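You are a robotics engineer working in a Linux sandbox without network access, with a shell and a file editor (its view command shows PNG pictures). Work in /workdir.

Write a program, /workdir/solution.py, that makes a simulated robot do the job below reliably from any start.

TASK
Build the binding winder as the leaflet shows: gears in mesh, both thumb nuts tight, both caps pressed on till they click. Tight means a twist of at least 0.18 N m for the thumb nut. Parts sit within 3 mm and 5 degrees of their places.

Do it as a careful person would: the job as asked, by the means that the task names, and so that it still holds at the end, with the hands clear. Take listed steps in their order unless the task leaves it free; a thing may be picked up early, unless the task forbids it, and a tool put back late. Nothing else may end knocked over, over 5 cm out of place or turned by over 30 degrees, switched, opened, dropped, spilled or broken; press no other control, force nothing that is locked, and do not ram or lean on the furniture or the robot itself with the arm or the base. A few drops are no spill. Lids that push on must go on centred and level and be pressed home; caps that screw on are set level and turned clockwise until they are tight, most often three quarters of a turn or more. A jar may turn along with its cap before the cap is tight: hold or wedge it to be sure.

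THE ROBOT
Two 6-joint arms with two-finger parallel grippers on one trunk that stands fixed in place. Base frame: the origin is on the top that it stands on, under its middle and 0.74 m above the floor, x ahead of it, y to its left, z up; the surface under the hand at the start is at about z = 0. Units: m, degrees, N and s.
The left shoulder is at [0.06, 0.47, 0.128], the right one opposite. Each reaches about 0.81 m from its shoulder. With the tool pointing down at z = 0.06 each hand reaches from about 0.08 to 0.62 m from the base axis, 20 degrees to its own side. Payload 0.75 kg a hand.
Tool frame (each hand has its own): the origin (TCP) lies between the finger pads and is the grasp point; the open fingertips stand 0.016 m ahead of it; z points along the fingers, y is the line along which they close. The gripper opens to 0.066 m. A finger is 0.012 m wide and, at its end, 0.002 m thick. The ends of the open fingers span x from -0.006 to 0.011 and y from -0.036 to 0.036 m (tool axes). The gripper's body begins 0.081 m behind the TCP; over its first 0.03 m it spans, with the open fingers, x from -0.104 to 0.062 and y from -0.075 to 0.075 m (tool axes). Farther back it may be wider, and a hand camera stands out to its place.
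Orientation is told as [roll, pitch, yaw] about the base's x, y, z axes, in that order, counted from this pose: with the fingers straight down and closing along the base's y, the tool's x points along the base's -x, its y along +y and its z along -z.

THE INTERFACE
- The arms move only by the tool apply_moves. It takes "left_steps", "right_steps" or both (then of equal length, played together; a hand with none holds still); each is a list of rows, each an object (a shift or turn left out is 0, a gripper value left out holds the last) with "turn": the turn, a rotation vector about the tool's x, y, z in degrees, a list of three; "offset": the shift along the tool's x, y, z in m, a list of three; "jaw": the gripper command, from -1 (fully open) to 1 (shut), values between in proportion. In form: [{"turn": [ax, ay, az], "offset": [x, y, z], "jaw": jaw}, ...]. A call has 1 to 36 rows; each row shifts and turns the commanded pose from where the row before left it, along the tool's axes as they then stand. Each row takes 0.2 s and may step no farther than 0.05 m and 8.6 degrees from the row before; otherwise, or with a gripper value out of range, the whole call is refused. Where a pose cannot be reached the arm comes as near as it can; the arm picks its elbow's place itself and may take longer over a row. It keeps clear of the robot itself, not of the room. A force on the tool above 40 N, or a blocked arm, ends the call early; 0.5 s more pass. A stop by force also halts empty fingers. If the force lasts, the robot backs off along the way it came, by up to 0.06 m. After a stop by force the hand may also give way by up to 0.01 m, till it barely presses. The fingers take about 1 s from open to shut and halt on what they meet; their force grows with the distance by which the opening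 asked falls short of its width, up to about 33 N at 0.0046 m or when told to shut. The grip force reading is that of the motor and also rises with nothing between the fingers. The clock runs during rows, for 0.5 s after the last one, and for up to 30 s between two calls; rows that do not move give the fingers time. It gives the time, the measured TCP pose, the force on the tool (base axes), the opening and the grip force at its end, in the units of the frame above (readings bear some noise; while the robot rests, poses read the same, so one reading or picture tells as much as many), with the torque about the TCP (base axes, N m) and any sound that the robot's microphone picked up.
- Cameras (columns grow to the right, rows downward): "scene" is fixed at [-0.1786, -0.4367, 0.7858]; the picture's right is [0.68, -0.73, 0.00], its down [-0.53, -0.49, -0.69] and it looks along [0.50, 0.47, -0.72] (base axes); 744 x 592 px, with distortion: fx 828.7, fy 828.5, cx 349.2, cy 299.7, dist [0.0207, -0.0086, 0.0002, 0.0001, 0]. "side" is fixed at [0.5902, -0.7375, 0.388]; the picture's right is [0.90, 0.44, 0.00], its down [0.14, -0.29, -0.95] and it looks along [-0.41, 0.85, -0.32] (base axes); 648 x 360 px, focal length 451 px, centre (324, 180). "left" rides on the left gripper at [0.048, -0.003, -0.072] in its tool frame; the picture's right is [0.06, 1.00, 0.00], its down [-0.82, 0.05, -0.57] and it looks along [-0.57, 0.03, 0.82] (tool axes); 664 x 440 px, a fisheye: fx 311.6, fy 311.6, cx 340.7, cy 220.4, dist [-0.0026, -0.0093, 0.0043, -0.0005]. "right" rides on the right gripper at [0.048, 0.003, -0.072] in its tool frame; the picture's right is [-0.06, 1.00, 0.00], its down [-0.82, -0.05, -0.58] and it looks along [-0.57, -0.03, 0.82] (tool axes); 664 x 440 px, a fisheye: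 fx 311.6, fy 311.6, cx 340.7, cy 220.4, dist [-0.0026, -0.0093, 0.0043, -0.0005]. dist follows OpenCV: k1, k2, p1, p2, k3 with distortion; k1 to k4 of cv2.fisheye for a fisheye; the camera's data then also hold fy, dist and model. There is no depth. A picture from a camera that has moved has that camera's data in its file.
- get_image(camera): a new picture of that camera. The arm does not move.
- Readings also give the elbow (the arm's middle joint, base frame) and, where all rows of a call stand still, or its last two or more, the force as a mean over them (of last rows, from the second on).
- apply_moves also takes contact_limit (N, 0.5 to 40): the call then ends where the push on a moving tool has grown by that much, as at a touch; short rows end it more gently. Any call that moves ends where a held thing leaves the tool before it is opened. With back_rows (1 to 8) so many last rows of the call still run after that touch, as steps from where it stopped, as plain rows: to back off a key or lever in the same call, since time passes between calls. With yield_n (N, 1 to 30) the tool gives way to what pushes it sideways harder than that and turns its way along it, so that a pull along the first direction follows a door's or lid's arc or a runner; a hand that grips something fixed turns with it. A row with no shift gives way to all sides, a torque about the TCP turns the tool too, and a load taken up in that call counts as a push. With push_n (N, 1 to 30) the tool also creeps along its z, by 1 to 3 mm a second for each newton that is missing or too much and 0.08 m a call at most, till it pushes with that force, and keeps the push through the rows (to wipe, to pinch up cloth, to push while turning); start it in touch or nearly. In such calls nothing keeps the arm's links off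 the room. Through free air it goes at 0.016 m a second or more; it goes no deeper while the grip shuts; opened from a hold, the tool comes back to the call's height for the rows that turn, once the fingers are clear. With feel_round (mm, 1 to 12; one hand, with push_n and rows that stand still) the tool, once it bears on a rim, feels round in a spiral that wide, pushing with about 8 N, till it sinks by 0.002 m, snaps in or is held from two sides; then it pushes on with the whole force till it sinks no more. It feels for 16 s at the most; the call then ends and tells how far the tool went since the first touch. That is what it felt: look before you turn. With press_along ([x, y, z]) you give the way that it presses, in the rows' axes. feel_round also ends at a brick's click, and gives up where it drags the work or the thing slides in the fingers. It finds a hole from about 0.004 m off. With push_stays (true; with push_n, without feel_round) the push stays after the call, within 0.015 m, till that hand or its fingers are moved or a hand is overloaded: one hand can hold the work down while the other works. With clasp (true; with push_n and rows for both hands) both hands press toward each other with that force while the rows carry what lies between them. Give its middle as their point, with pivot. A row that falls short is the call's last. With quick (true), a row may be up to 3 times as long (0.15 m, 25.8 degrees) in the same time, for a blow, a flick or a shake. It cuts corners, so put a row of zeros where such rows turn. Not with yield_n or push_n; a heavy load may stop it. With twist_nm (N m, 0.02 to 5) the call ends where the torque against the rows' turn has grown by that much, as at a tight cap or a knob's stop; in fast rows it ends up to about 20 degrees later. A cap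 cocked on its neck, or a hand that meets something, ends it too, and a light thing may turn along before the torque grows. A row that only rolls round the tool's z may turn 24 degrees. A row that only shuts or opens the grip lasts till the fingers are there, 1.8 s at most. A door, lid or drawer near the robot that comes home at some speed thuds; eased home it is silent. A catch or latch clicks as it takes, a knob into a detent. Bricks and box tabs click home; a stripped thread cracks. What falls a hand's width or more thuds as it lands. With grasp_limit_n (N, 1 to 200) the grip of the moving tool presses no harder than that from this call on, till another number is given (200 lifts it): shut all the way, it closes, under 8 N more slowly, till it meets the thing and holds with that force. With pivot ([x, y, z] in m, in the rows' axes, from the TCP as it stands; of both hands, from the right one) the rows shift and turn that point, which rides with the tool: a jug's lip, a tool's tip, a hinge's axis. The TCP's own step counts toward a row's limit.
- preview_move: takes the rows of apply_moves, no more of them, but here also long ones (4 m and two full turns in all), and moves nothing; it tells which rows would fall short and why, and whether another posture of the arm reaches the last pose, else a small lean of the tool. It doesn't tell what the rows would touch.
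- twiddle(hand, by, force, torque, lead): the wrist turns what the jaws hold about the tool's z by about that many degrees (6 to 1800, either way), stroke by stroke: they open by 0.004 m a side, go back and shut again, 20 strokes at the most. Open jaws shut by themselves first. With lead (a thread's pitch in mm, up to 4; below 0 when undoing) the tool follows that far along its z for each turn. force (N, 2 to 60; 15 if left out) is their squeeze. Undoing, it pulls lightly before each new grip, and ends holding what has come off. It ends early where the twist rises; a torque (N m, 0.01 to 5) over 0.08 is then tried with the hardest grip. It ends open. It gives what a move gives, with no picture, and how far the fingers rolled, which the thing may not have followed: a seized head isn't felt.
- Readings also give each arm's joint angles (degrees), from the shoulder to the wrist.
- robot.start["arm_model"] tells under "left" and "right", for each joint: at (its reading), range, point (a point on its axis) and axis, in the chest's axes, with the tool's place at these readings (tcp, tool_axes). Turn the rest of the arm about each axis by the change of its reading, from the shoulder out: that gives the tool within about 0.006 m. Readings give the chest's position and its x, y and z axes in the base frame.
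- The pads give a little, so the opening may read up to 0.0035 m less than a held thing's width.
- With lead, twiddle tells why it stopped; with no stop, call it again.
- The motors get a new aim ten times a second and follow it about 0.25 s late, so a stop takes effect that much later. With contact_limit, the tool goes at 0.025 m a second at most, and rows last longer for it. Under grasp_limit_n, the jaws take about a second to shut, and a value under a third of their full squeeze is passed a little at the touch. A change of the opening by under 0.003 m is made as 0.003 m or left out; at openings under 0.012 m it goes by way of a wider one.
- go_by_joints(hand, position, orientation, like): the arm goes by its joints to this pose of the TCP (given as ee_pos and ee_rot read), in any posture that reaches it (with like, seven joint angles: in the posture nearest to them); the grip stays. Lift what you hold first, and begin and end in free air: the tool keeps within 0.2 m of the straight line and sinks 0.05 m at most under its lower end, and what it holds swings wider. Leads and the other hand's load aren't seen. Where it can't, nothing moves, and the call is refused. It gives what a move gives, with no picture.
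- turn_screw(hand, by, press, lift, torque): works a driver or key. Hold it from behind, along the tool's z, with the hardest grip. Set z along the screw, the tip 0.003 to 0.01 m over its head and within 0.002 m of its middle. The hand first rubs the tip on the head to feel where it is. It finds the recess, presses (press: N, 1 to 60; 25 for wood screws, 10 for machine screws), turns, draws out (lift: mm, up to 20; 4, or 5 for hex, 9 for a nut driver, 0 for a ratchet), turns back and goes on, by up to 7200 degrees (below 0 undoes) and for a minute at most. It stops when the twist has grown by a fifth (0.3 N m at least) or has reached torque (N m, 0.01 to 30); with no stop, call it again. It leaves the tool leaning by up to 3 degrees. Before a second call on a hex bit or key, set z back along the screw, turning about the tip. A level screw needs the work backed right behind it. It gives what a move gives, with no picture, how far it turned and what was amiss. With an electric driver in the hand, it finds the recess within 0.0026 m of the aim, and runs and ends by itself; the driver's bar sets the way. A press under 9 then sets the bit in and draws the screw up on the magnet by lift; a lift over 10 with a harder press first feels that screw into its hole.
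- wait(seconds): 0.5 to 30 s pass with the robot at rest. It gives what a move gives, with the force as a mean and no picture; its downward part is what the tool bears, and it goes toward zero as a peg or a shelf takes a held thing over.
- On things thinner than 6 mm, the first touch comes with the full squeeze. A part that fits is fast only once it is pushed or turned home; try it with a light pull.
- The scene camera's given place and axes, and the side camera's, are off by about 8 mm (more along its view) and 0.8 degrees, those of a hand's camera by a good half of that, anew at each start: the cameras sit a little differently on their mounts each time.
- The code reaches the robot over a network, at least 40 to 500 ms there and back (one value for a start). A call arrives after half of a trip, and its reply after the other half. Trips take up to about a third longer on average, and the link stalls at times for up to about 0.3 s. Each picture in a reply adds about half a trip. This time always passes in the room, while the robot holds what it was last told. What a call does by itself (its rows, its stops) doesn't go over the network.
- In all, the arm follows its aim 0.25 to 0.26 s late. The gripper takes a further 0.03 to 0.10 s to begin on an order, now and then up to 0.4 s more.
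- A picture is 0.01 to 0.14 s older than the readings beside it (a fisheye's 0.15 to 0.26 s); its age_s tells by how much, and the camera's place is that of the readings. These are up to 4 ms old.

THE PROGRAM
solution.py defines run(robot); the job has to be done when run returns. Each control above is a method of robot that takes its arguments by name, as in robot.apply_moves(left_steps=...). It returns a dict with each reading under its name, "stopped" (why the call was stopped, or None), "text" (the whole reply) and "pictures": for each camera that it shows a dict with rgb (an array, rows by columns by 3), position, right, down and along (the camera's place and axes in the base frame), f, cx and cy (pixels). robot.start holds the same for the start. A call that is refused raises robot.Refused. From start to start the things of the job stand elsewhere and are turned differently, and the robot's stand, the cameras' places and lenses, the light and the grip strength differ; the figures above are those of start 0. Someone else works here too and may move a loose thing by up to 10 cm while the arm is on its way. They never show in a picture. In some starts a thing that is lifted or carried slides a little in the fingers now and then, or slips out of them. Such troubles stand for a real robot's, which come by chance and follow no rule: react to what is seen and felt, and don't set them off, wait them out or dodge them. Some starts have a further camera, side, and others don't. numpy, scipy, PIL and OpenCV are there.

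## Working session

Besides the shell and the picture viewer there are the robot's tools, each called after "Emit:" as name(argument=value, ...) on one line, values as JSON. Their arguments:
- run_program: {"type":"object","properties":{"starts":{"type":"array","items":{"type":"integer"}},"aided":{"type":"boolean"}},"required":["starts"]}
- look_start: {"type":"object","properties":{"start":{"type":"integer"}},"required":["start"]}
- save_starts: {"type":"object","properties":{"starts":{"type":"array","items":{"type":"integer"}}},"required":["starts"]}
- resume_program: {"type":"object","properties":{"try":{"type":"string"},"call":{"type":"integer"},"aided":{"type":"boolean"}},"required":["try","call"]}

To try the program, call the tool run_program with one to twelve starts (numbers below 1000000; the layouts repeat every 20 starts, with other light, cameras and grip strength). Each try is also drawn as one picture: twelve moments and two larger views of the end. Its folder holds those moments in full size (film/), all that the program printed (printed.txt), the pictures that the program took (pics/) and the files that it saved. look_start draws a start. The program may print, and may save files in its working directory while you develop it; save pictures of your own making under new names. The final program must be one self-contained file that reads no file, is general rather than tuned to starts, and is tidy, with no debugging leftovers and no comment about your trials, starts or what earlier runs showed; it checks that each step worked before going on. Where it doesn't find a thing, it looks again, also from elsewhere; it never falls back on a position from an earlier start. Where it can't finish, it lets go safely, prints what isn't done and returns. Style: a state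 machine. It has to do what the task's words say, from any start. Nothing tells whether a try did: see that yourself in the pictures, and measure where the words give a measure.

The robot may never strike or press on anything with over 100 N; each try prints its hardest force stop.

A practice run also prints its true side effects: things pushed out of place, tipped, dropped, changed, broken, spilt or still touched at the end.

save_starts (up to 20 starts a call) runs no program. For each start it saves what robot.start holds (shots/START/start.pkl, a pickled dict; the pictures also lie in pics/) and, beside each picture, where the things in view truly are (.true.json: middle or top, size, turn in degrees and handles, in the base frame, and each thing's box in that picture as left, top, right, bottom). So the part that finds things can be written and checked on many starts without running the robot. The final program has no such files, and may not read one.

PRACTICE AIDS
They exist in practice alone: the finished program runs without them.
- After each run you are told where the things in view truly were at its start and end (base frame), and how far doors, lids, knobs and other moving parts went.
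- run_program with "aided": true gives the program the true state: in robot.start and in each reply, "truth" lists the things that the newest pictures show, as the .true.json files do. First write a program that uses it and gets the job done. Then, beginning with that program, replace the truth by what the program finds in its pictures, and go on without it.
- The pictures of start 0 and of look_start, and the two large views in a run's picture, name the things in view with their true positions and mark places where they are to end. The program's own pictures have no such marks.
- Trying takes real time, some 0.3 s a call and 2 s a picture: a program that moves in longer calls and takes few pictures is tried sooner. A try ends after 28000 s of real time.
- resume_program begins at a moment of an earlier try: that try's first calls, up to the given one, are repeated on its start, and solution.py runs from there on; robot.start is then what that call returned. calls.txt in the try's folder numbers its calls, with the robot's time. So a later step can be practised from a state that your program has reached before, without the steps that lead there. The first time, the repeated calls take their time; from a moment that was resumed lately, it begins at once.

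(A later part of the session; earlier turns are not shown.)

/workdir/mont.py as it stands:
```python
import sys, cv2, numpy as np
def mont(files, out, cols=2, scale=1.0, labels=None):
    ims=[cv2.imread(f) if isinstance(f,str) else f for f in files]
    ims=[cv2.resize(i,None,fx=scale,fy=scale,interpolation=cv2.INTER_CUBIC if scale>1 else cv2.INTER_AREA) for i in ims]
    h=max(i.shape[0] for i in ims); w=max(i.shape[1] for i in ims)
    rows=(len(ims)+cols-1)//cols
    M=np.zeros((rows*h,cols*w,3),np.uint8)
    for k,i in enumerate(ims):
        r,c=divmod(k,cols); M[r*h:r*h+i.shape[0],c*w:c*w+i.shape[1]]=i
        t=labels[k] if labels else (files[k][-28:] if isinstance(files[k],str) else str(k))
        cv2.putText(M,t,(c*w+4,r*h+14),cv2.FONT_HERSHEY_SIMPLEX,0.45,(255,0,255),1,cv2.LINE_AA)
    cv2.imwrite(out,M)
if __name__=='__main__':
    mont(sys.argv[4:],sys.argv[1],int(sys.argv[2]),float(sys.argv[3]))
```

View /workdir/view/a.png

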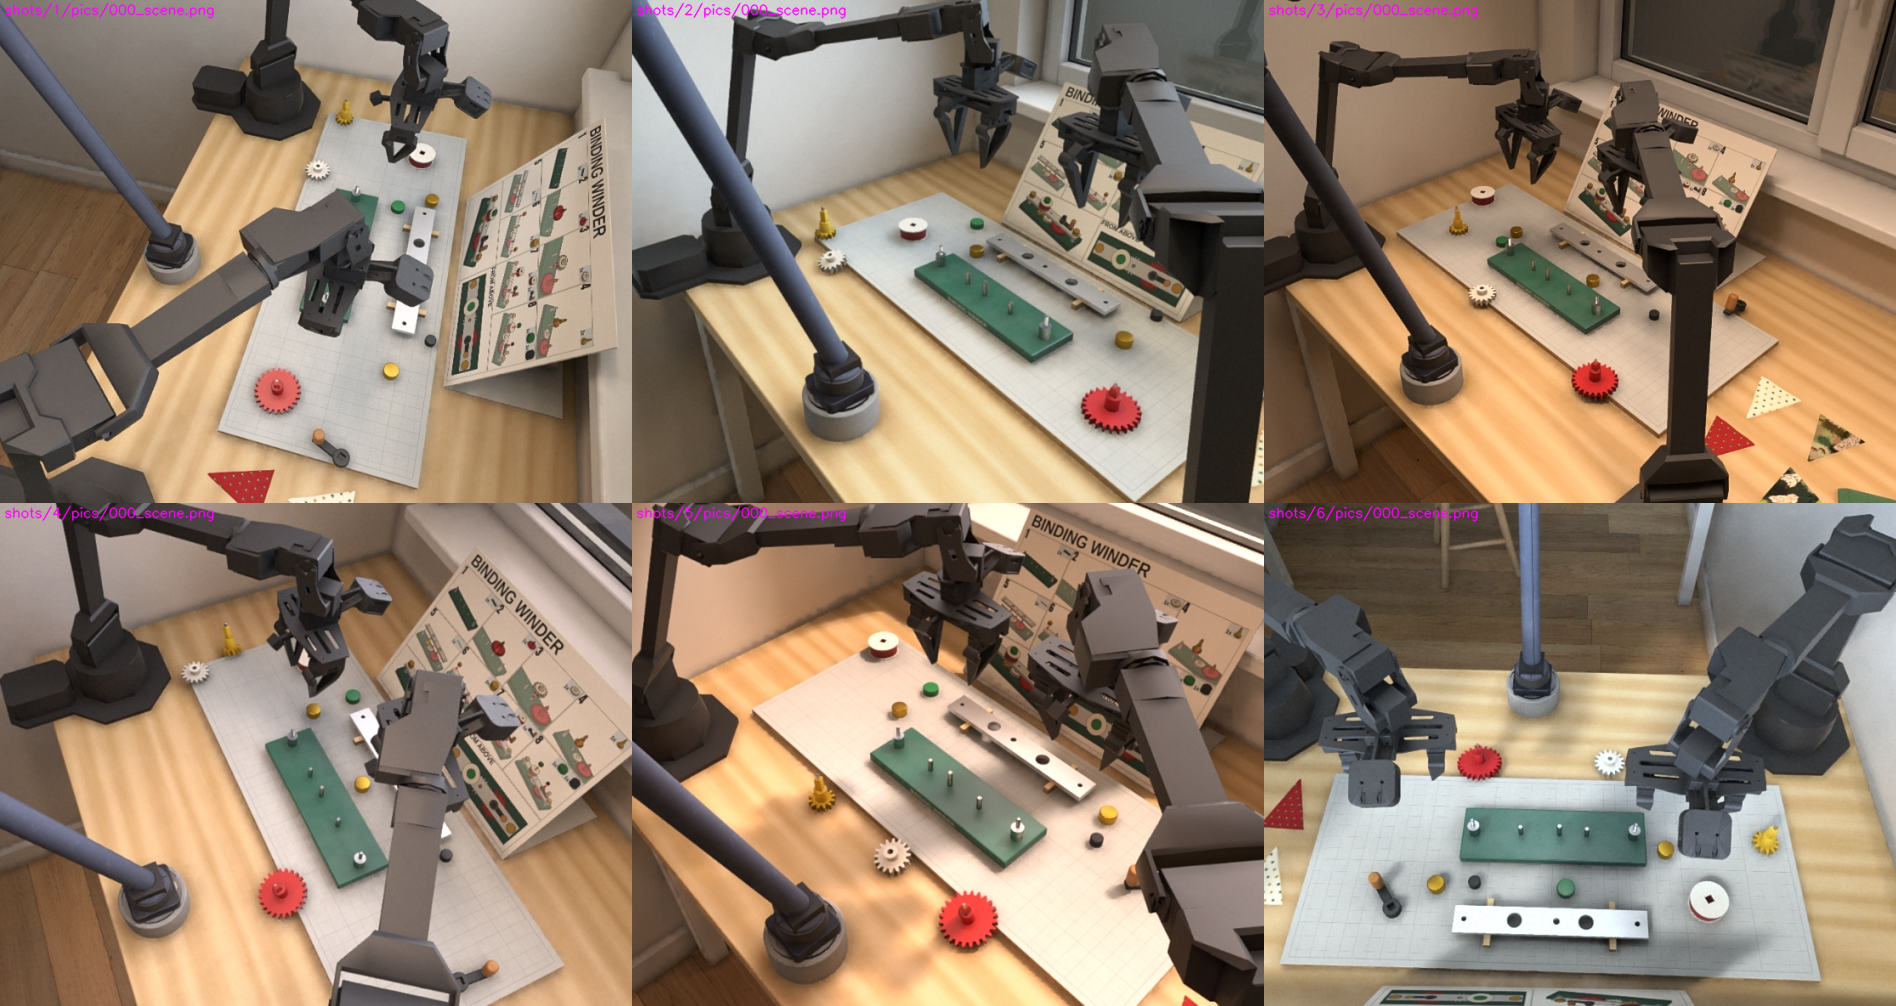

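```bash
cd /workdir; python3 - <<'E'
import json,glob,pickle
import collections
R=collections.defaultdict(list)
names=set()
for s in range(20):
    T={}
    for f in glob.glob(f'/workdir/shots/{s}/pics/*.true.json'):
        for t in json.load(open(f))['things']:
            T[(t['name'],tuple(t['centre']))]=t
    for k,t in T.items():
        R[t['name']].append((s,t))
for n,L in R.items():
    if 'flag' in n: print(n,len(L)); continue
    print(n, set(tuple(t.get('size',())) for s,t in L))
    print('   '+' '.join(f"{s}:({t['centre'][0]*1000:.0f},{t['centre'][1]*1000:.0f},{t['centre'][2]*1000:.0f}" + (f",y{t.get('yaw'):.0f}" if n in('winder base','bridge plate','crank','grey project board') else '')+(f",T{t.get('tilt')})" if t.get('tilt') else ')') for s,t in L))
for s in range(20):
    d=pickle.load(open(f'shots/{s}/start.pkl','rb'))
    print(s,d['left_ee_pos'],d['right_ee_pos'],d['arm_model']['left']['point'][1],d['arm_model']['right']['point'][1],d['chest position'],d['pictures']['scene']['position'],d['pictures']['left']['rgb'].shape,d['pictures']['left']['f'],d['pictures']['left'].get('model'),list(d['pictures'])[3:])
E
```

```text
large gear {(0.077, 0.077, 0.052)}
   0:(214,-177,38) 1:(265,-195,38) 2:(278,-224,38) 3:(193,-187,38) 4:(175,-65,35,T15) 5:(167,-115,34,T12) 6:(158,-85,33,T10) 7:(247,-201,38) 8:(260,-212,38) 9:(154,-124,32,T10) 10:(158,79,33,T11) 11:(300,-235,38) 12:(179,109,36,T17) 13:(222,-249,38) 14:(241,-258,38) 15:(216,-221,38) 16:(204,-62,38) 17:(175,-125,35,T15) 18:(150,13,26) 19:(281,-240,38)
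small gear {(0.041, 0.041, 0.062)}
   0:(150,-28,31) 1:(230,463,43) 2:(210,418,43) 3:(292,338,43) 4:(292,450,37,T25) 5:(158,185,31) 6:(302,386,43) 7:(215,125,43) 8:(161,146,31) 9:(193,398,43) 10:(222,-45,43) 11:(202,84,43) 12:(163,213,36,T18) 13:(222,5,43) 14:(199,130,43) 15:(167,38,31) 16:(207,272,43) 17:(210,237,43) 18:(205,225,43) 19:(309,379,43)
middle gear {(0.052, 0.052, 0.021)}
   0:(181,42,20,T22) 1:(210,290,23) 2:(171,327,18,T16) 3:(192,119,23) 4:(206,407,23) 5:(164,28,17,T14) 6:(151,142,11) 7:(167,285,17,T15) 8:(196,350,23) 9:(309,353,23) 10:(275,299,23) 11:(227,424,23) 12:(204,332,23) 13:(196,315,23) 14:(154,46,11) 15:(253,325,23) 16:(253,370,23) 17:(226,361,23) 18:(199,356,23) 19:(156,286,11)
bridge plate {(0.28, 0.04, 0.008)}
   0:(445,50,28,y-90) 1:(445,100,28,y-90) 2:(445,50,28,y-90) 3:(445,50,28,y-90) 4:(445,50,28,y-90) 5:(445,50,28,y-90) 6:(445,50,28,y-90) 7:(445,50,28,y-90) 8:(445,50,28,y-90) 9:(445,50,28,y-90) 10:(445,100,28,y-90) 11:(445,50,28,y-90) 12:(445,50,28,y-90) 13:(445,50,28,y-90) 14:(445,50,28,y-90) 15:(445,50,28,y-90) 16:(445,50,28,y-90) 17:(445,50,28,y-90) 18:(445,50,28,y-90) 19:(445,50,28,y-90)
crank {(0.066, 0.025, 0.04)}
   0:(360,-305,32,y-117) 1:(370,-262,32,y158) 2:(379,-310,32,y-146) 3:(523,-225,29,y-172,T17) 4:(374,-290,32,y-5) 5:(385,-242,32,y139) 6:(412,-197,32,y-143) 7:(349,-279,32,y-57) 8:(463,-238,32,y-84) 9:(466,-301,32,y102) 10:(404,-260,32,y-1) 11:(422,-308,32,y8) 12:(386,-221,32,y-15) 13:(384,-172,32,y-77) 14:(412,-297,32,y55) 15:(401,-316,32,y93) 16:(470,-297,32,y-117) 17:(346,-210,32,y7) 18:(312,-303,32,y-29) 19:(420,-279,32,y-127)
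binding reel {(0.055, 0.055, 0.024)}
   0:(367,302,24) 1:(417,385,24) 2:(346,314,24) 3:(410,407,24) 4:(420,345,24) 5:(461,399,24) 6:(406,282,24) 7:(369,279,24) 8:(430,332,24) 9:(472,329,24) 10:(432,358,24) 11:(466,369,24) 12:(313,334,24) 13:(396,374,24) 14:(457,358,24) 15:(445,379,24) 16:(500,328,24) 17:(360,389,24) 18:(424,338,24) 19:(463,369,24)
thumb nut {(0.026, 0.026, 0.016)}
   0:(499,248,20) 0:(358,-137,20) 1:(456,272,20) 1:(438,-113,20) 2:(396,183,20) 2:(405,-145,20) 3:(375,241,20) 3:(377,7,20) 4:(373,231,20) 4:(381,55,20) 5:(368,247,20) 5:(438,-134,20) 6:(322,226,20) 6:(390,-125,20) 7:(394,2,20) 7:(471,-161,20) 8:(380,224,20) 8:(495,-123,20) 9:(397,204,20) 9:(384,-77,20) 10:(336,324,20) 10:(381,-26,20) 11:(350,255,20) 11:(441,-155,20) 12:(330,229,20) 12:(495,-156,20) 13:(477,268,20) 13:(497,-103,20) 14:(377,136,20) 14:(363,-129,20) 15:(497,-23,20) 15:(385,-3,20) 16:(377,29,20) 16:(391,-42,20) 17:(350,255,20) 17:(400,-161,20) 18:(320,260,20) 18:(358,-156,20) 19:(443,229,20) 19:(382,28,20)
crank cap {(0.019, 0.019, 0.013)}
   0:(461,-119,19) 1:(495,-39,19) 2:(497,-136,19) 3:(390,-141,19) 4:(442,-115,19) 5:(391,-150,19) 6:(384,-68,19) 7:(408,-168,19) 8:(498,26,19) 9:(399,61,19) 10:(499,-21,19) 11:(482,-155,19) 12:(388,-54,19) 13:(382,-76,19) 14:(474,-131,19) 15:(355,-119,19) 16:(482,-164,19) 17:(473,-119,19) 18:(471,-150,19) 19:(394,-77,19)
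reel cap {(0.028, 0.028, 0.013)}
   0:(371,231,19) 1:(392,238,19) 2:(467,264,19) 3:(331,234,19) 4:(456,233,19) 5:(444,251,19) 6:(390,71,19) 7:(386,142,19) 8:(453,249,19) 9:(353,258,19) 10:(455,273,19) 11:(444,249,19) 12:(425,255,19) 13:(425,255,19) 14:(461,250,19) 15:(386,266,19) 16:(340,234,19) 17:(434,236,19) 18:(381,34,19) 19:(389,190,19)
winder base {(0.29, 0.09, 0.058)}
   0:(305,50,41,y-90) 1:(305,100,41,y-90) 2:(305,50,41,y-90) 3:(305,50,41,y-90) 4:(305,50,41,y-90) 5:(305,50,41,y-90) 6:(305,50,41,y-90) 7:(305,50,41,y-90) 8:(305,50,41,y-90) 9:(305,50,41,y-90) 10:(305,100,41,y-90) 11:(305,50,41,y-90) 12:(305,50,41,y-90) 13:(305,50,41,y-90) 14:(305,50,41,y-90) 15:(305,50,41,y-90) 16:(305,50,41,y-90) 17:(305,50,41,y-90) 18:(305,50,41,y-90) 19:(305,50,41,y-90)
grey project board {(0.76, 0.32, 0.024)}
   0:(350,50,12,y-90) 1:(350,100,12,y-90) 2:(350,50,12,y-90) 3:(350,50,12,y-90) 4:(350,50,12,y-90) 5:(350,50,12,y-90) 6:(350,50,12,y-90) 7:(350,50,12,y-90) 8:(350,50,12,y-90) 9:(350,50,12,y-90) 10:(350,100,12,y-90) 11:(350,50,12,y-90) 12:(350,50,12,y-90) 13:(350,50,12,y-90) 14:(350,50,12,y-90) 15:(350,50,12,y-90) 16:(350,50,12,y-90) 17:(350,50,12,y-90) 18:(350,50,12,y-90) 19:(350,50,12,y-90)
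turned star flag 20
turned holly flag 20
turned deer flag 8
winder leaflet {(0.42, 0.193, 0.265)}
   0:(629,33,133) 1:(625,100,133) 2:(625,50,133) 3:(625,50,133) 4:(623,56,133) 5:(631,53,133) 6:(627,31,133) 7:(625,50,133) 8:(625,32,133) 9:(625,50,133) 10:(628,111,133) 11:(629,45,133) 12:(625,50,133) 13:(629,28,133) 14:(625,50,133) 15:(625,50,133) 16:(623,26,133) 17:(625,50,133) 18:(630,12,133) 19:(625,50,133)
0 [0.3311, 0.1227, 0.2631] [0.3388, -0.2439, 0.2282] [0.06, 0.47, 0.0] [0.06, -0.47, 0.0] [-0.0001, 0.0, 0.128] [-0.1786 -0.4367  0.7858] (440, 664, 3) 311.6 fisheye ['side']
1 [0.3652, 0.2017, 0.2279] [0.3261, -0.1344, 0.227] [0.06, 0.47, 0.0] [0.06, -0.47, 0.0] [0.0, 0.0002, 0.1279] [ 0.3688 -0.4694  0.8601] (440, 664, 3) 311.6 fisheye ['side']
2 [0.3273, 0.1316, 0.2544] [0.3292, -0.128, 0.2648] [0.06, 0.47, 0.0] [0.06, -0.47, 0.0] [-0.0, -0.0001, 0.128] [-0.2732 -0.5603  0.6227] (440, 664, 3) 311.6 fisheye ['side']
3 [0.3239, 0.1398, 0.2274] [0.3253, -0.1364, 0.2584] [0.06, 0.47, 0.0] [0.06, -0.47, 0.0] [0.0003, 0.0001, 0.128] [-0.4066 -0.7672  0.8514] (440, 664, 3) 311.6 fisheye ['side']
4 [0.3173, 0.1548, 0.228] [0.3395, -0.0961, 0.251] [0.06, 0.47, 0.0] [0.06, -0.47, 0.0] [0.0002, 0.0001, 0.128] [ 0.0299 -0.3976  0.9236] (440, 664, 3) 311.6 fisheye ['side']
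5 [0.3398, 0.0939, 0.2273] [0.3205, -0.1483, 0.2518] [0.06, 0.47, 0.0] [0.06, -0.47, 0.0] [0.0, -0.0001, 0.128] [-0.1714 -0.4309  0.787 ] (440, 664, 3) 311.6 fisheye ['side']
6 [0.3635, 0.2047, 0.2276] [0.3234, -0.1401, 0.228] [0.06, 0.47, 0.0] [0.06, -0.47, 0.0] [-0.0001, 0.0001, 0.1279] [0.7342 0.0657 0.875 ] (440, 664, 3) 311.6 fisheye ['side']
7 [0.3367, 0.104, 0.2477] [0.2942, -0.1954, 0.311] [0.06, 0.47, 0.0] [0.06, -0.47, 0.0] [-0.0001, 0.0, 0.128] [-0.2998 -0.5105  0.64  ] (440, 664, 3) 311.6 fisheye ['side']
8 [0.3508, 0.2264, 0.228] [0.3412, -0.09, 0.2266] [0.06, 0.47, 0.0] [0.06, -0.47, 0.0] [0.0001, 0.0, 0.128] [ 0.6805 -0.4997  0.7012] (440, 664, 3) 311.6 fisheye ['side']
9 [0.3101, 0.1683, 0.2279] [0.3445, -0.0765, 0.2266] [0.06, 0.47, 0.0] [0.06, -0.47, 0.0] [0.0, -0.0001, 0.1279] [-0.4714 -0.6875  0.985 ] (440, 664, 3) 311.6 fisheye ['side']
10 [0.3182, 0.2716, 0.2904] [0.2807, -0.0659, 0.2775] [0.06, 0.47, 0.0] [0.06, -0.47, 0.0] [-0.0001, 0.0, 0.128] [0.7307 0.1697 0.8813] (440, 664, 3) 311.6 fisheye ['side']
11 [0.3194, 0.1496, 0.2693] [0.2715, -0.0975, 0.2808] [0.06, 0.47, 0.0] [0.06, -0.47, 0.0] [-0.0, -0.0002, 0.128] [-0.0581 -0.5838  1.2212] (440, 664, 3) 311.6 fisheye ['side']
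12 [0.3338, 0.2513, 0.2286] [0.288, -0.023, 0.2267] [0.06, 0.47, 0.0] [0.06, -0.47, 0.0] [0.0001, 0.0002, 0.1282] [ 0.0115 -0.4913  0.795 ] (440, 664, 3) 311.6 fisheye ['side']
13 [0.3058, 0.1771, 0.2661] [0.338, -0.0992, 0.2267] [0.06, 0.47, 0.0] [0.06, -0.47, 0.0] [0.0001, -0.0002, 0.128] [-0.186  -0.5008  0.6798] (440, 664, 3) 311.6 fisheye ['side']
14 [0.3501, 0.0397, 0.2261] [0.3337, -0.2515, 0.2508] [0.06, 0.47, 0.0] [0.06, -0.47, 0.0] [0.0001, 0.0, 0.128] [-0.2061 -0.441   0.8174] (440, 664, 3) 311.6 fisheye ['side']
15 [0.3471, 0.0591, 0.2261] [0.3157, -0.1565, 0.2276] [0.06, 0.47, 0.0] [0.06, -0.47, 0.0] [-0.0001, -0.0, 0.1281] [-0.3135 -0.5102  0.6181] (440, 664, 3) 311.6 fisheye ['side']
16 [0.3195, 0.149, 0.2273] [0.3656, -0.2012, 0.2283] [0.06, 0.47, 0.0] [0.06, -0.47, 0.0] [0.0001, 0.0001, 0.128] [ 0.3353 -0.7546  0.6317] (440, 664, 3) 311.6 fisheye ['side']
17 [0.3614, 0.2094, 0.2278] [0.3433, -0.0845, 0.248] [0.06, 0.47, 0.0] [0.06, -0.47, 0.0] [0.0, -0.0, 0.1281] [ 0.6884 -0.5329  1.0769] (440, 664, 3) 311.6 fisheye ['side']
18 [0.3206, 0.148, 0.2541] [0.3372, -0.1038, 0.2512] [0.06, 0.47, 0.0] [0.06, -0.47, 0.0] [-0.0, 0.0, 0.128] [ 0.0854 -0.5867  0.7828] (440, 664, 3) 311.6 fisheye ['side']
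19 [0.3277, 0.1297, 0.2276] [0.3635, -0.204, 0.2281] [0.06, 0.47, 0.0] [0.06, -0.47, 0.0] [-0.0, 0.0001, 0.128] [-0.2409 -0.4577  0.7672] (440, 664, 3) 311.6 fisheye ['side']
```

```bash
cd /workdir; python3 mont.py view/a.png 4 0.62 shots/{7,8,9,10,11,12,13,14,15,16,17,18}/pics/000_scene.png
```

```text
(no output)
```

View /workdir/view/a.png

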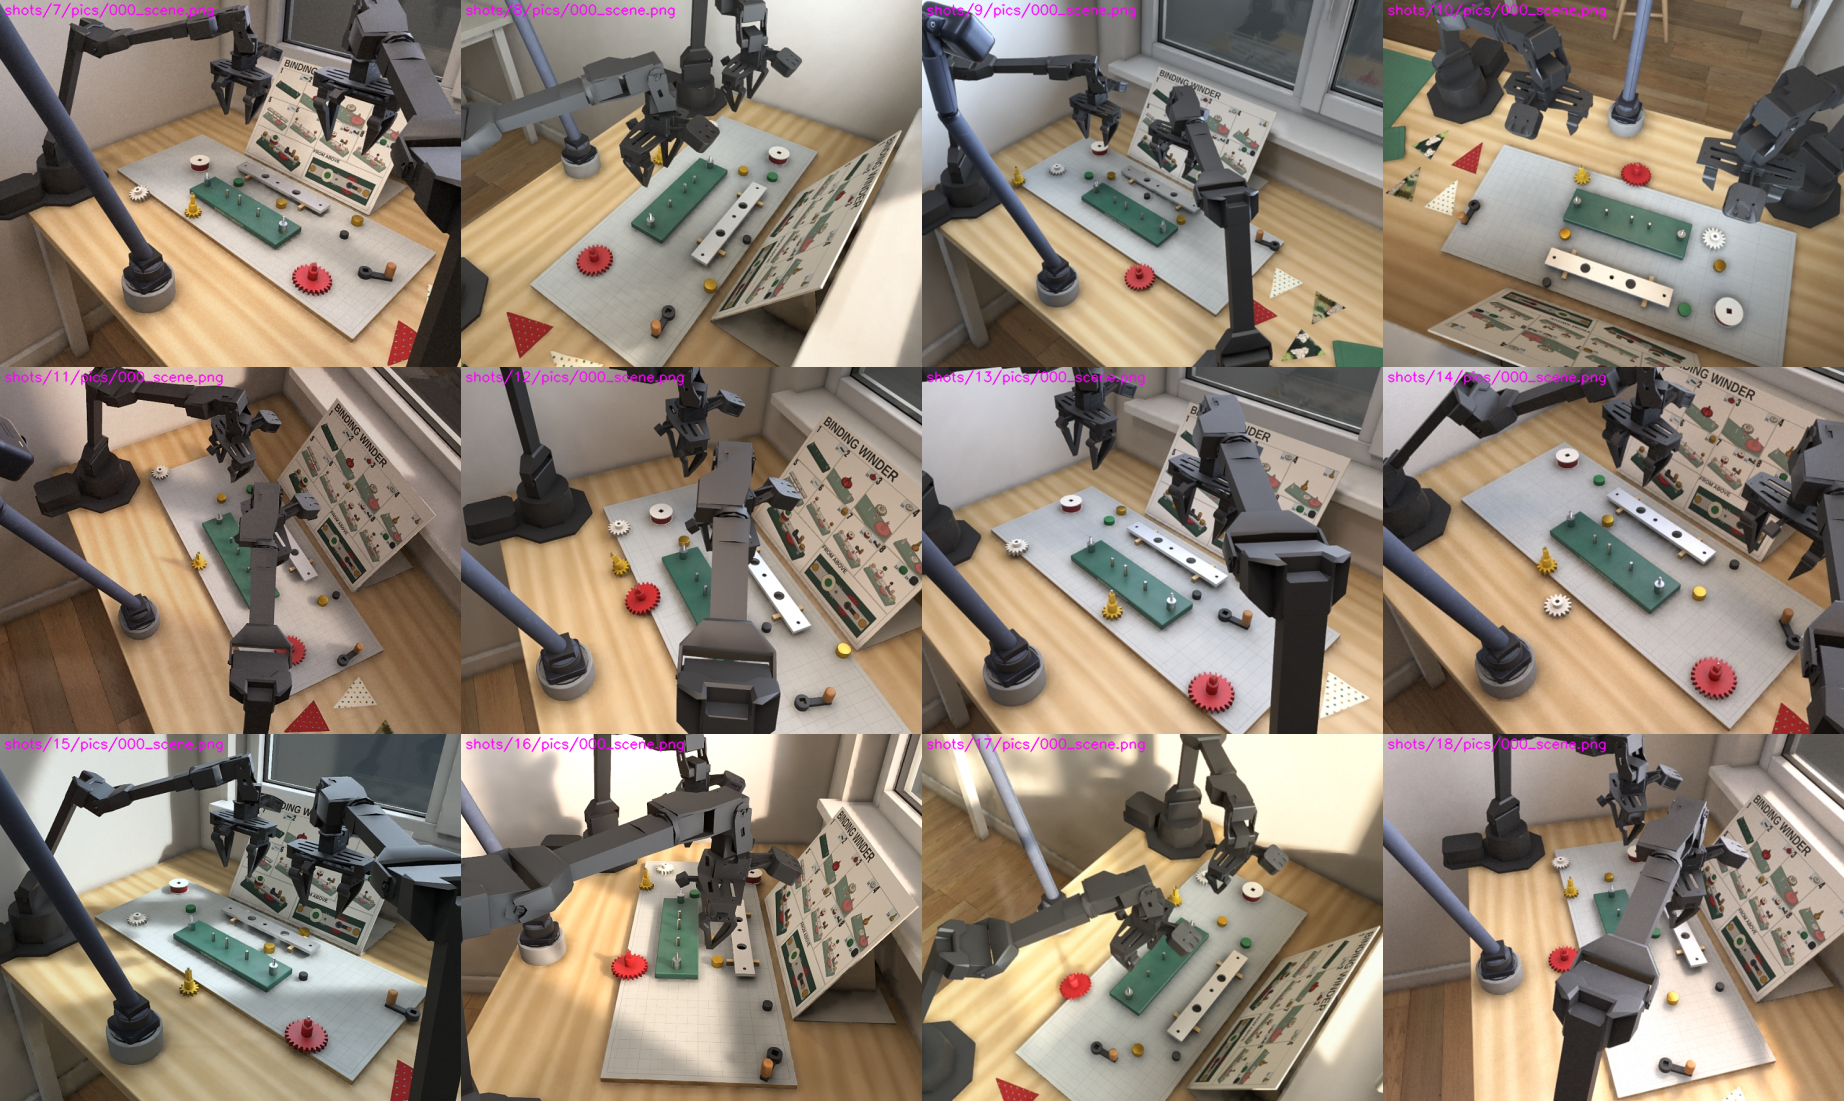

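```bash
cd /workdir; cat > lib0.py <<'E'
import numpy as np, cv2, pickle, time
from scipy.spatial.transform import Rotation as Rot
R0=np.diag([-1.,1.,-1.])
def rpy2R(r): return Rot.from_euler('xyz',r,degrees=True).as_matrix()@R0
def R2rpy(R): return Rot.from_matrix(R@R0).as_euler('xyz',degrees=True)
class Arm:
    def __init__(s,robot,side):
        s.robot=robot; s.side=side; s.r=robot.start
        s.p=np.array(s.r[side+'_ee_pos']); s.R=rpy2R(s.r[side+'_ee_rot'])
    def pos(s): return np.array(s.r[s.side+'_ee_pos'])
    def rot(s): return rpy2R(s.r[s.side+'_ee_rot'])
    def rows(s,p,R,step=0.03,ang=8,jaw=None,p0=None,Ra=None):
        p0=s.p if p0 is None else p0; Ra=s.R if Ra is None else Ra
        rv=Rot.from_matrix(Ra.T@R).as_rotvec(degrees=True)
        n=max(1,int(np.ceil(max(np.linalg.norm(p-p0)/step,np.linalg.norm(rv)/ang))))
        rows=[];Rc=Ra
        for i in range(n):
            row={'offset':[float(x) for x in Rc.T@(p-p0)/n],'turn':[float(x) for x in rv/n]}
            if jaw is not None: row['jaw']=jaw
            rows.append(row); Rc=Rc@Rot.from_rotvec(rv/n,degrees=True).as_matrix()
        return rows
    def call(s,rows,**kw):
        s.r=s.robot.apply_moves(**{s.side+'_steps':rows},**kw); return s.r
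    def go(s,p,rpy=(0,0,0),jaw=None,step=0.03,**kw):
        p=np.array(p,float);R=rpy2R(rpy)
        s.call(s.rows(p,R,step=step,jaw=jaw),**kw); s.p=p;s.R=R
        s.show(); return s.r
    def show(s,tag=''):
        r=s.r;d=s.side
        print(tag,d,'t',r['clock'],'cmd',np.round(s.p,4),np.round(R2rpy(s.R),1),'pos',r[d+'_ee_pos'],r[d+'_ee_rot'],'F',r[d+'_wrist_force'],'gap',r[d+'_finger_gap'],r[d+'_gripper_force'],r['stopped'],list(r.get('pictures',{})))
E
cat > solution.py <<'E'
from lib0 import *
def run(robot):
    L=Arm(robot,'left');Rr=Arm(robot,'right')
    r=L.go([0.40,0.13,0.22],(0,-25,0)); print(r['text']); print([k for k in r])
    r=robot.get_image(camera='left'); print(r['text'])
    L.call([{}]);L.show()
    L.call([{}]);L.show()
    L.go([0.45,0.13,0.18],(0,-25,0)); robot.get_image(camera='left')
    L.go([0.45,0.13,0.12],(0,-25,0)); robot.get_image(camera='left')
    L.go([0.45,-0.03,0.12],(0,-25,0)); robot.get_image(camera='left')
    L.go([0.48,-0.03,0.2],(0,-25,0)); robot.get_image(camera='left')
    L.go([0.48,0.08,0.2],(0,-25,0)); robot.get_image(camera='left')
    L.go([0.35,0.3,0.25],(0,0,0));robot.get_image(camera='scene')
E
```

```text
(no output)
```

Emit:
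run_program(starts=[0], aided=true)

```text
start 0: the program crashed; ended at 0 s after 0 calls; force stops 0; side effects: none; picture: runs/002_start0/film.png
truly, at the start (base frame, m): large gear middle [0.214, -0.177, 0.038], turned 16.0 degrees; small gear middle [0.15, -0.028, 0.031], turned -98.0 degrees; middle gear middle [0.181, 0.042, 0.02], turned 102.0 degrees; bridge plate middle [0.445, 0.05, 0.028], turned -90.0 degrees; crank middle [0.36, -0.305, 0.032], turned -117.0 degrees; binding reel middle [0.367, 0.302, 0.024], turned -153.0 degrees; thumb nut middle [0.499, 0.248, 0.02], turned 1.0 degrees; thumb nut middle [0.358, -0.137, 0.02], turned 152.0 degrees; crank cap middle [0.461, -0.119, 0.019], turned 110.0 degrees; reel cap middle [0.371, 0.231, 0.019], turned -102.0 degrees; winder base middle [0.305, 0.05, 0.041], turned -90.0 degrees; grey project board middle [0.35, 0.05, 0.012], turned -90.0 degrees; turned star flag middle [0.395, -0.394, 0.001], its own corners [[0.422, -0.432, 0.001], [0.42, -0.356, 0.001], [0.322, -0.394, 0.0], [0.322, -0.394, 0.0]], 100% lying open; turned holly flag middle [0.267, -0.396, 0.001], its own corners [[0.291, -0.435, 0.001], [0.294, -0.36, 0.001], [0.193, -0.393, 0.0], [0.193, -0.393, 0.0]], 100% lying open; turned deer flag middle [0.394, -0.505, 0.001], its own corners [[0.42, -0.543, 0.001], [0.42, -0.467, 0.001], [0.32, -0.505, 0.001], [0.32, -0.505, 0.001]], 100% lying open; winder leaflet middle [0.629, 0.033, 0.133], turned -91.0 degrees
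truly, at the end (base frame, m): large gear middle [0.214, -0.177, 0.038], turned 16.0 degrees; small gear middle [0.15, -0.028, 0.031], turned -98.0 degrees; middle gear middle [0.181, 0.042, 0.02], turned 102.0 degrees; bridge plate middle [0.445, 0.05, 0.028], turned -90.0 degrees; crank middle [0.36, -0.305, 0.032], turned -117.0 degrees; binding reel middle [0.367, 0.302, 0.024], turned -153.0 degrees; thumb nut middle [0.499, 0.248, 0.02], turned 1.0 degrees; thumb nut middle [0.358, -0.137, 0.02], turned 152.0 degrees; crank cap middle [0.461, -0.119, 0.019], turned 110.0 degrees; reel cap middle [0.371, 0.231, 0.019], turned -102.0 degrees; winder base middle [0.305, 0.05, 0.041], turned -90.0 degrees; grey project board middle [0.35, 0.05, 0.012], turned -90.0 degrees; turned star flag middle [0.395, -0.394, 0.001], its own corners [[0.422, -0.432, 0.001], [0.42, -0.356, 0.001], [0.322, -0.394, 0.0], [0.322, -0.394, 0.0]], 100% lying open; turned holly flag middle [0.267, -0.396, 0.001], its own corners [[0.291, -0.435, 0.001], [0.294, -0.36, 0.001], [0.193, -0.393, 0.0], [0.193, -0.393, 0.0]], 100% lying open; turned deer flag middle [0.394, -0.505, 0.001], its own corners [[0.42, -0.543, 0.001], [0.42, -0.467, 0.001], [0.32, -0.505, 0.001], [0.32, -0.505, 0.001]], 100% lying open; winder leaflet middle [0.629, 0.033, 0.133], turned -91.0 degrees
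Traceback (most recent call last):
  File "solution.py", line 1, in <module>
    from lib0 import *
ModuleNotFoundError: No module named 'lib0'
```

```bash
cd /workdir; tail -n +2 solution.py > e1.py; cat lib0.py e1.py > solution.py
```

```text
(no output)
```

Emit:
run_program(starts=[0], aided=true)

```text
start 0: the program ran to its end; ended at 16 s after 16 calls; force stops 0; side effects: none; picture: runs/003_start0/film.png
truly, at the start (base frame, m): large gear middle [0.214, -0.177, 0.038], turned 16.0 degrees; small gear middle [0.15, -0.028, 0.031], turned -98.0 degrees; middle gear middle [0.181, 0.042, 0.02], turned 102.0 degrees; bridge plate middle [0.445, 0.05, 0.028], turned -90.0 degrees; crank middle [0.36, -0.305, 0.032], turned -117.0 degrees; binding reel middle [0.367, 0.302, 0.024], turned -153.0 degrees; thumb nut middle [0.499, 0.248, 0.02], turned 1.0 degrees; thumb nut middle [0.358, -0.137, 0.02], turned 152.0 degrees; crank cap middle [0.461, -0.119, 0.019], turned 110.0 degrees; reel cap middle [0.371, 0.231, 0.019], turned -102.0 degrees; winder base middle [0.305, 0.05, 0.041], turned -90.0 degrees; grey project board middle [0.35, 0.05, 0.012], turned -90.0 degrees; turned star flag middle [0.395, -0.394, 0.001], its own corners [[0.422, -0.432, 0.001], [0.42, -0.356, 0.001], [0.322, -0.394, 0.0], [0.322, -0.394, 0.0]], 100% lying open; turned holly flag middle [0.267, -0.396, 0.001], its own corners [[0.291, -0.435, 0.001], [0.294, -0.36, 0.001], [0.193, -0.393, 0.0], [0.193, -0.393, 0.0]], 100% lying open; turned deer flag middle [0.394, -0.505, 0.001], its own corners [[0.42, -0.543, 0.001], [0.42, -0.467, 0.001], [0.32, -0.505, 0.001], [0.32, -0.505, 0.001]], 100% lying open; winder leaflet middle [0.629, 0.033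, 0.133], turned -91.0 degrees
truly, at the end (base frame, m): large gear middle [0.214, -0.177, 0.038], turned 16.0 degrees; small gear middle [0.15, -0.028, 0.031], turned -98.0 degrees; middle gear middle [0.181, 0.042, 0.02], turned 102.0 degrees; bridge plate middle [0.445, 0.05, 0.028], turned -90.0 degrees; crank middle [0.36, -0.305, 0.032], turned -117.0 degrees; binding reel middle [0.367, 0.302, 0.024], turned -153.0 degrees; thumb nut middle [0.499, 0.248, 0.02], turned 1.0 degrees; thumb nut middle [0.358, -0.137, 0.02], turned 152.0 degrees; crank cap middle [0.461, -0.119, 0.019], turned 110.0 degrees; reel cap middle [0.371, 0.231, 0.019], turned -102.0 degrees; turned star flag middle [0.395, -0.394, 0.001], its own corners [[0.422, -0.432, 0.001], [0.42, -0.356, 0.001], [0.322, -0.394, 0.0], [0.322, -0.394, 0.0]], 100% lying open; turned holly flag middle [0.267, -0.396, 0.001], its own corners [[0.291, -0.435, 0.001], [0.294, -0.36, 0.001], [0.193, -0.393, 0.0], [0.193, -0.393, 0.0]], 100% lying open; winder base middle [0.305, 0.05, 0.041], turned -90.0 degrees; grey project board middle [0.35, 0.05, 0.012], turned -90.0 degrees; turned deer flag middle [0.394, -0.505, 0.001], its own corners [[0.42, -0.543, 0.001], [0.42, -0.467, 0.001], [0.32, -0.505, 0.001], [0.32, -0.505, 0.001]], 100% lying open; turned forest flag middle [0.259, -0.521, 0.001], its own corners [[0.272, -0.565, 0.001], [0.295, -0.493, 0.001], [0.189, -0.5, 0.0], [0.189, -0.5, 0.0]], 100% lying open
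 left t 1.5 cmd [0.4  0.13 0.22] [  0. -25.   0.] pos [0.4004, 0.1299, 0.2131] [0.5, -24.0, -0.2] F [7.1, -8.3, 2.0] gap 0.0661 0.1 None []
clock: 1.5
left_ee_pos: [0.4004, 0.1299, 0.2131]
left_ee_rot: [0.5, -24.0, -0.2]
left_wrist_force: [7.1, -8.3, 2.0]
left_torque: [0.05, 0.15, 0.07]
left_finger_gap: 0.0661
left_gripper_force: 0.1
left_joint angles: [52.8, 13.7, 0.0, 78.1, -19.9, 74.4, 55.7]
left_elbow: [0.1379, 0.3668, 0.405]
right_ee_pos: [0.3388, -0.2438, 0.2283]
right_ee_rot: [-0.5, 0.7, 0.3]
right_wrist_force: [-1.1, -0.8, -0.7]
right_torque: [-0.02, -0.08, -0.02]
right_finger_gap: 0.0661
right_gripper_force: 0.2
right_joint angles: [39.0, 0.5, 0.0, 89.4, 0.1, 91.0, 38.7]
right_elbow: [0.1081, -0.4311, 0.4281]
left joints allow a turn about the tool's z of: [230.0, -120.0]
chest position: [-0.0001, 0.0, 0.128]
chest axes: [[1.0, 0.0, 0.0], [0.0, 1.0, 0.0], [0.0, 0.0, 1.0]]
['stopped', 'text', 'clock', 'left_ee_pos', 'left_ee_rot', 'left_wrist_force', 'left_torque', 'left_finger_gap', 'left_gripper_force', 'left_joint angles', 'left_elbow', 'right_ee_pos', 'right_ee_rot', 'right_wrist_force', 'right_torque', 'right_finger_gap', 'right_gripper_force', 'right_joint angles', 'right_elbow', "left joints allow a turn about the tool's z of", 'chest position', 'chest axes', 'truth', 'pictures']
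taken
 left t 2.9 cmd [0.4  0.13 0.22] [  0. -25.   0.] pos [0.4006, 0.1298, 0.2131] [0.5, -24.2, -0.4] F [6.4, -8.0, 1.6] gap 0.0661 0.1 None []
 left t 3.9 cmd [0.4  0.13 0.22] [  0. -25.   0.] pos [0.4005, 0.1299, 0.2131] [0.5, -24.2, -0.4] F [6.8, -8.2, 1.4] gap 0.0661 0.1 None []
 left t 5.2 cmd [0.45 0.13 0.18] [  0. -25.   0.] pos [0.4476, 0.1334, 0.1814] [0.1, -24.7, -0.1] F [-6.3, 5.6, -1.9] gap 0.0661 0.1 None []
 left t 6.8 cmd [0.45 0.13 0.12] [  0. -25.   0.] pos [0.4501, 0.1296, 0.1265] [-0.7, -25.0, 0.2] F [0.0, -1.1, 3.4] gap 0.0661 0.0 None []
 left t 9.3 cmd [ 0.45 -0.03  0.12] [  0. -25.   0.] pos [0.4492, -0.0236, 0.1201] [0.0, -25.0, 0.0] F [-3.4, 6.0, 0.6] gap 0.0661 0.1 None []
 left t 10.7 cmd [ 0.48 -0.03  0.2 ] [  0. -25.   0.] pos [0.4492, -0.0232, 0.1232] [-0.1, -25.0, 0.0] F [-1.7, 3.8, 0.1] gap 0.0661 0.1 None []
 left t 12.9 cmd [0.48 0.08 0.2 ] [  0. -25.   0.] pos [0.4489, 0.0869, 0.1114] [0.7, -24.1, 0.0] F [7.8, -9.6, 0.3] gap 0.0661 0.0 None []
 left t 15.9 cmd [0.35 0.3  0.25] [0. 0. 0.] pos [0.3228, 0.3066, 0.1705] [-0.3, -0.2, 0.0] F [5.9, -3.1, 1.0] gap 0.0661 0.0 None []
```

```bash
cd /workdir; ls runs/003_start0 runs/003_start0/pics; cat runs/003_start0/calls.txt | cut -c1-200; python3 mont.py view/a.png 2 1.4 $(ls runs/003_start0/pics/*left.png | sed -n 2,5p)
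```

```text
runs/003_start0:
calls.txt
film
film.png
pics
printed.txt
solution.py

runs/003_start0/pics:
000_left.json
000_left.png
000_right.json
000_right.png
000_scene.json
000_scene.png
000_side.json
000_side.png
002_left.json
002_left.png
007_left.json
007_left.png
009_left.json
009_left.png
011_left.json
011_left.png
014_left.json
014_left.png
016_left.json
016_left.png
019_scene.json
019_scene.png
1 1.5 s apply_moves
2 1.8 s get_image
3 2.9 s apply_moves
4 3.9 s apply_moves
5 5.2 s apply_moves
6 5.5 s get_image
7 6.8 s apply_moves
8 7.1 s get_image
9 9.3 s apply_moves
10 9.6 s get_image
11 10.7 s apply_moves
12 11.0 s get_image
13 12.9 s apply_moves
14 13.2 s get_image
15 15.9 s apply_moves
16 16.2 s get_image
```

View /workdir/view/a.png

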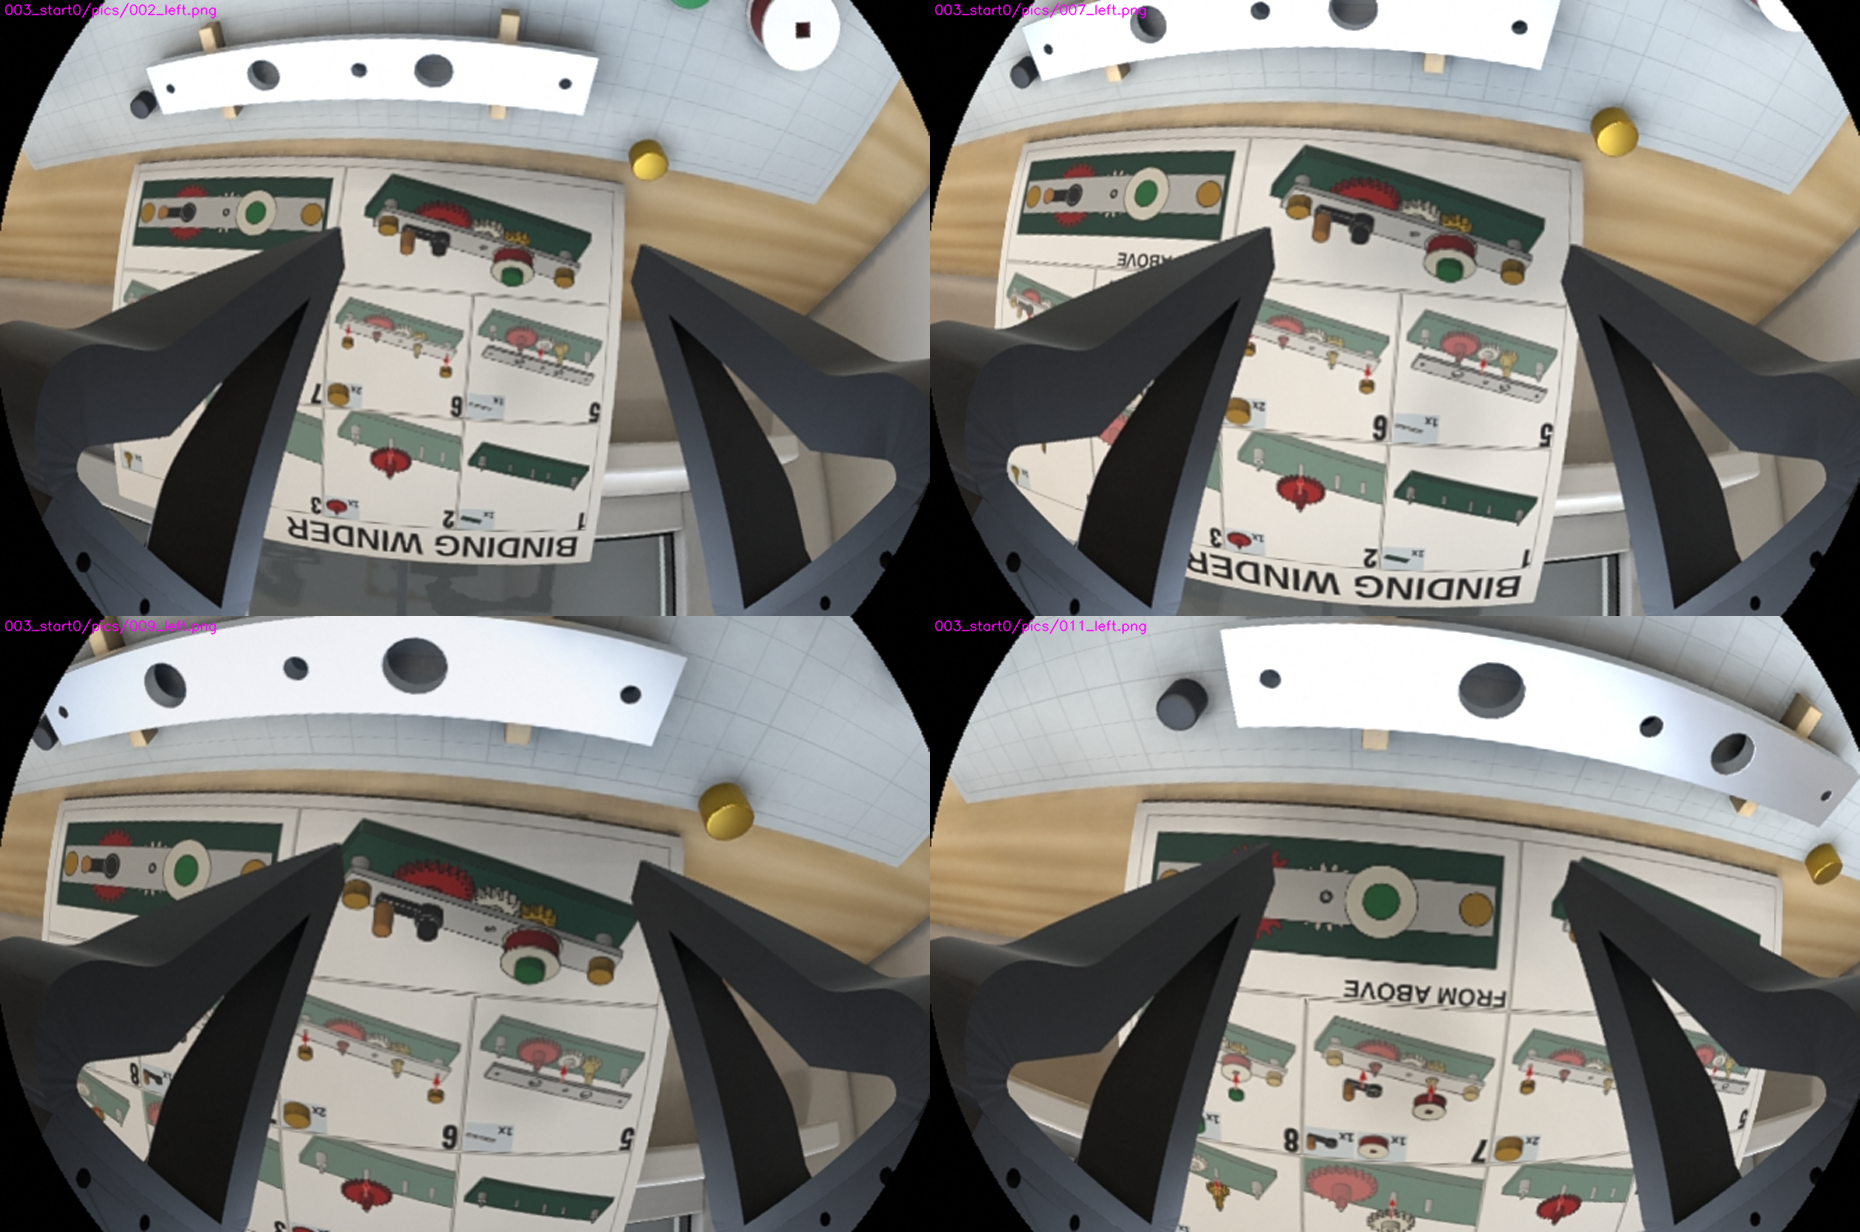

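```bash
cd /workdir
cat > e2.py <<'E'
LOG=[]
def shot(robot,A,tag=''):
    robot.wait(seconds=0.5)
    r=robot.get_image(camera=A.side)
    p=r['pictures'][A.side]
    LOG.append(dict(tag=tag,side=A.side,pic=p,read={k:v for k,v in A.r.items() if k not in('pictures','text','truth')}))
def run(robot):
    L=Arm(robot,'left');Rr=Arm(robot,'right')
    r=robot.preview_move(left_steps=[{'offset':[0,0,0.05]},{'offset':[-0.6,0,0]}]);print(r['text'],list(r))
    Rr.go([0.3,-0.35,0.25])
    P=[((0.30,0.05,0.22),(0,0,0)),((0.30,0.05,0.14),(0,0,0)),((0.30,0.05,0.10),(0,0,0)),((0.30,0.15,0.10),(0,0,0)),((0.30,-0.03,0.10),(0,0,0)),
       ((0.25,0.05,0.10),(0,0,0)),((0.30,0.05,0.10),(0,0,60)),((0.30,0.05,0.10),(0,0,-60)),((0.30,0.15,0.10),(0,0,-90)),((0.30,0.1,0.10),(0,25,0)),((0.25,0.1,0.09),(0,-25,0)),
       ((0.44,0.1,0.09),(0,0,0)),((0.42,0.0,0.08),(0,0,0)),((0.44,0.16,0.07),(0,0,-45)),
       ((0.37,0.30,0.07),(0,0,0)),((0.37,0.30,0.07),(0,20,30)),((0.32,0.30,0.05),(0,-25,0)),((0.37,0.23,0.05),(0,0,0)),((0.37,0.23,0.05),(0,0,-50)),((0.48,0.25,0.05),(0,0,0)),((0.46,0.25,0.04),(0,-25,0)),
       ((0.3,0.2,0.12),(0,0,0)),((0.18,0.04,0.10),(0,0,0)),((0.18,0.04,0.07),(0,0,-50)),((0.16,0.0,0.09),(0,0,-90)),((0.16,-0.028,0.09),(0,0,-30)),((0.2,0.1,0.15),(0,0,0)),((0.3,0.35,0.25),(0,0,0))]
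    for p,r in P:
        L.go(p,r); shot(robot,L)
    P=[((0.30,-0.1,0.22),(0,0,0)),((0.30,0.0,0.10),(0,0,0)),((0.30,0.1,0.10),(0,0,0)),((0.30,-0.06,0.10),(0,0,0)),((0.30,-0.06,0.10),(0,0,70)),((0.36,-0.137,0.05),(0,0,0)),((0.36,-0.137,0.05),(0,0,50)),((0.46,-0.12,0.05),(0,0,0)),((0.44,-0.12,0.05),(0,-20,20)),
       ((0.36,-0.3,0.09),(0,0,0)),((0.36,-0.3,0.07),(0,0,60)),((0.33,-0.3,0.07),(0,-25,0)),((0.36,-0.3,0.08),(0,25,-40)),((0.214,-0.177,0.11),(0,0,0)),((0.214,-0.177,0.09),(0,25,0)),((0.214,-0.177,0.09),(0,0,70)),((0.20,-0.177,0.09),(0,-25,-30)),((0.3,-0.2,0.15),(0,0,0))]
    for p,r in P:
        Rr.go(p,r); shot(robot,Rr)
    for j in (-0.5,0,0.5,1):
        Rr.call([{'jaw':j}]); Rr.show(); shot(robot,Rr,'jaw')
    pickle.dump(dict(log=LOG,model=robot.start['arm_model']),open('log.pkl','wb'))
E
sed -i "s/s.show(); return s.r/\n        if len(s.r['text'].split('clock')[0])>0 or np.linalg.norm(s.pos()-p)>0.015: s.show(); print(s.r['text'][:300])\n        return s.r/" lib0.py; cat lib0.py e2.py > solution.py; python3 -c "import solution"
```

```text
(no output)
```

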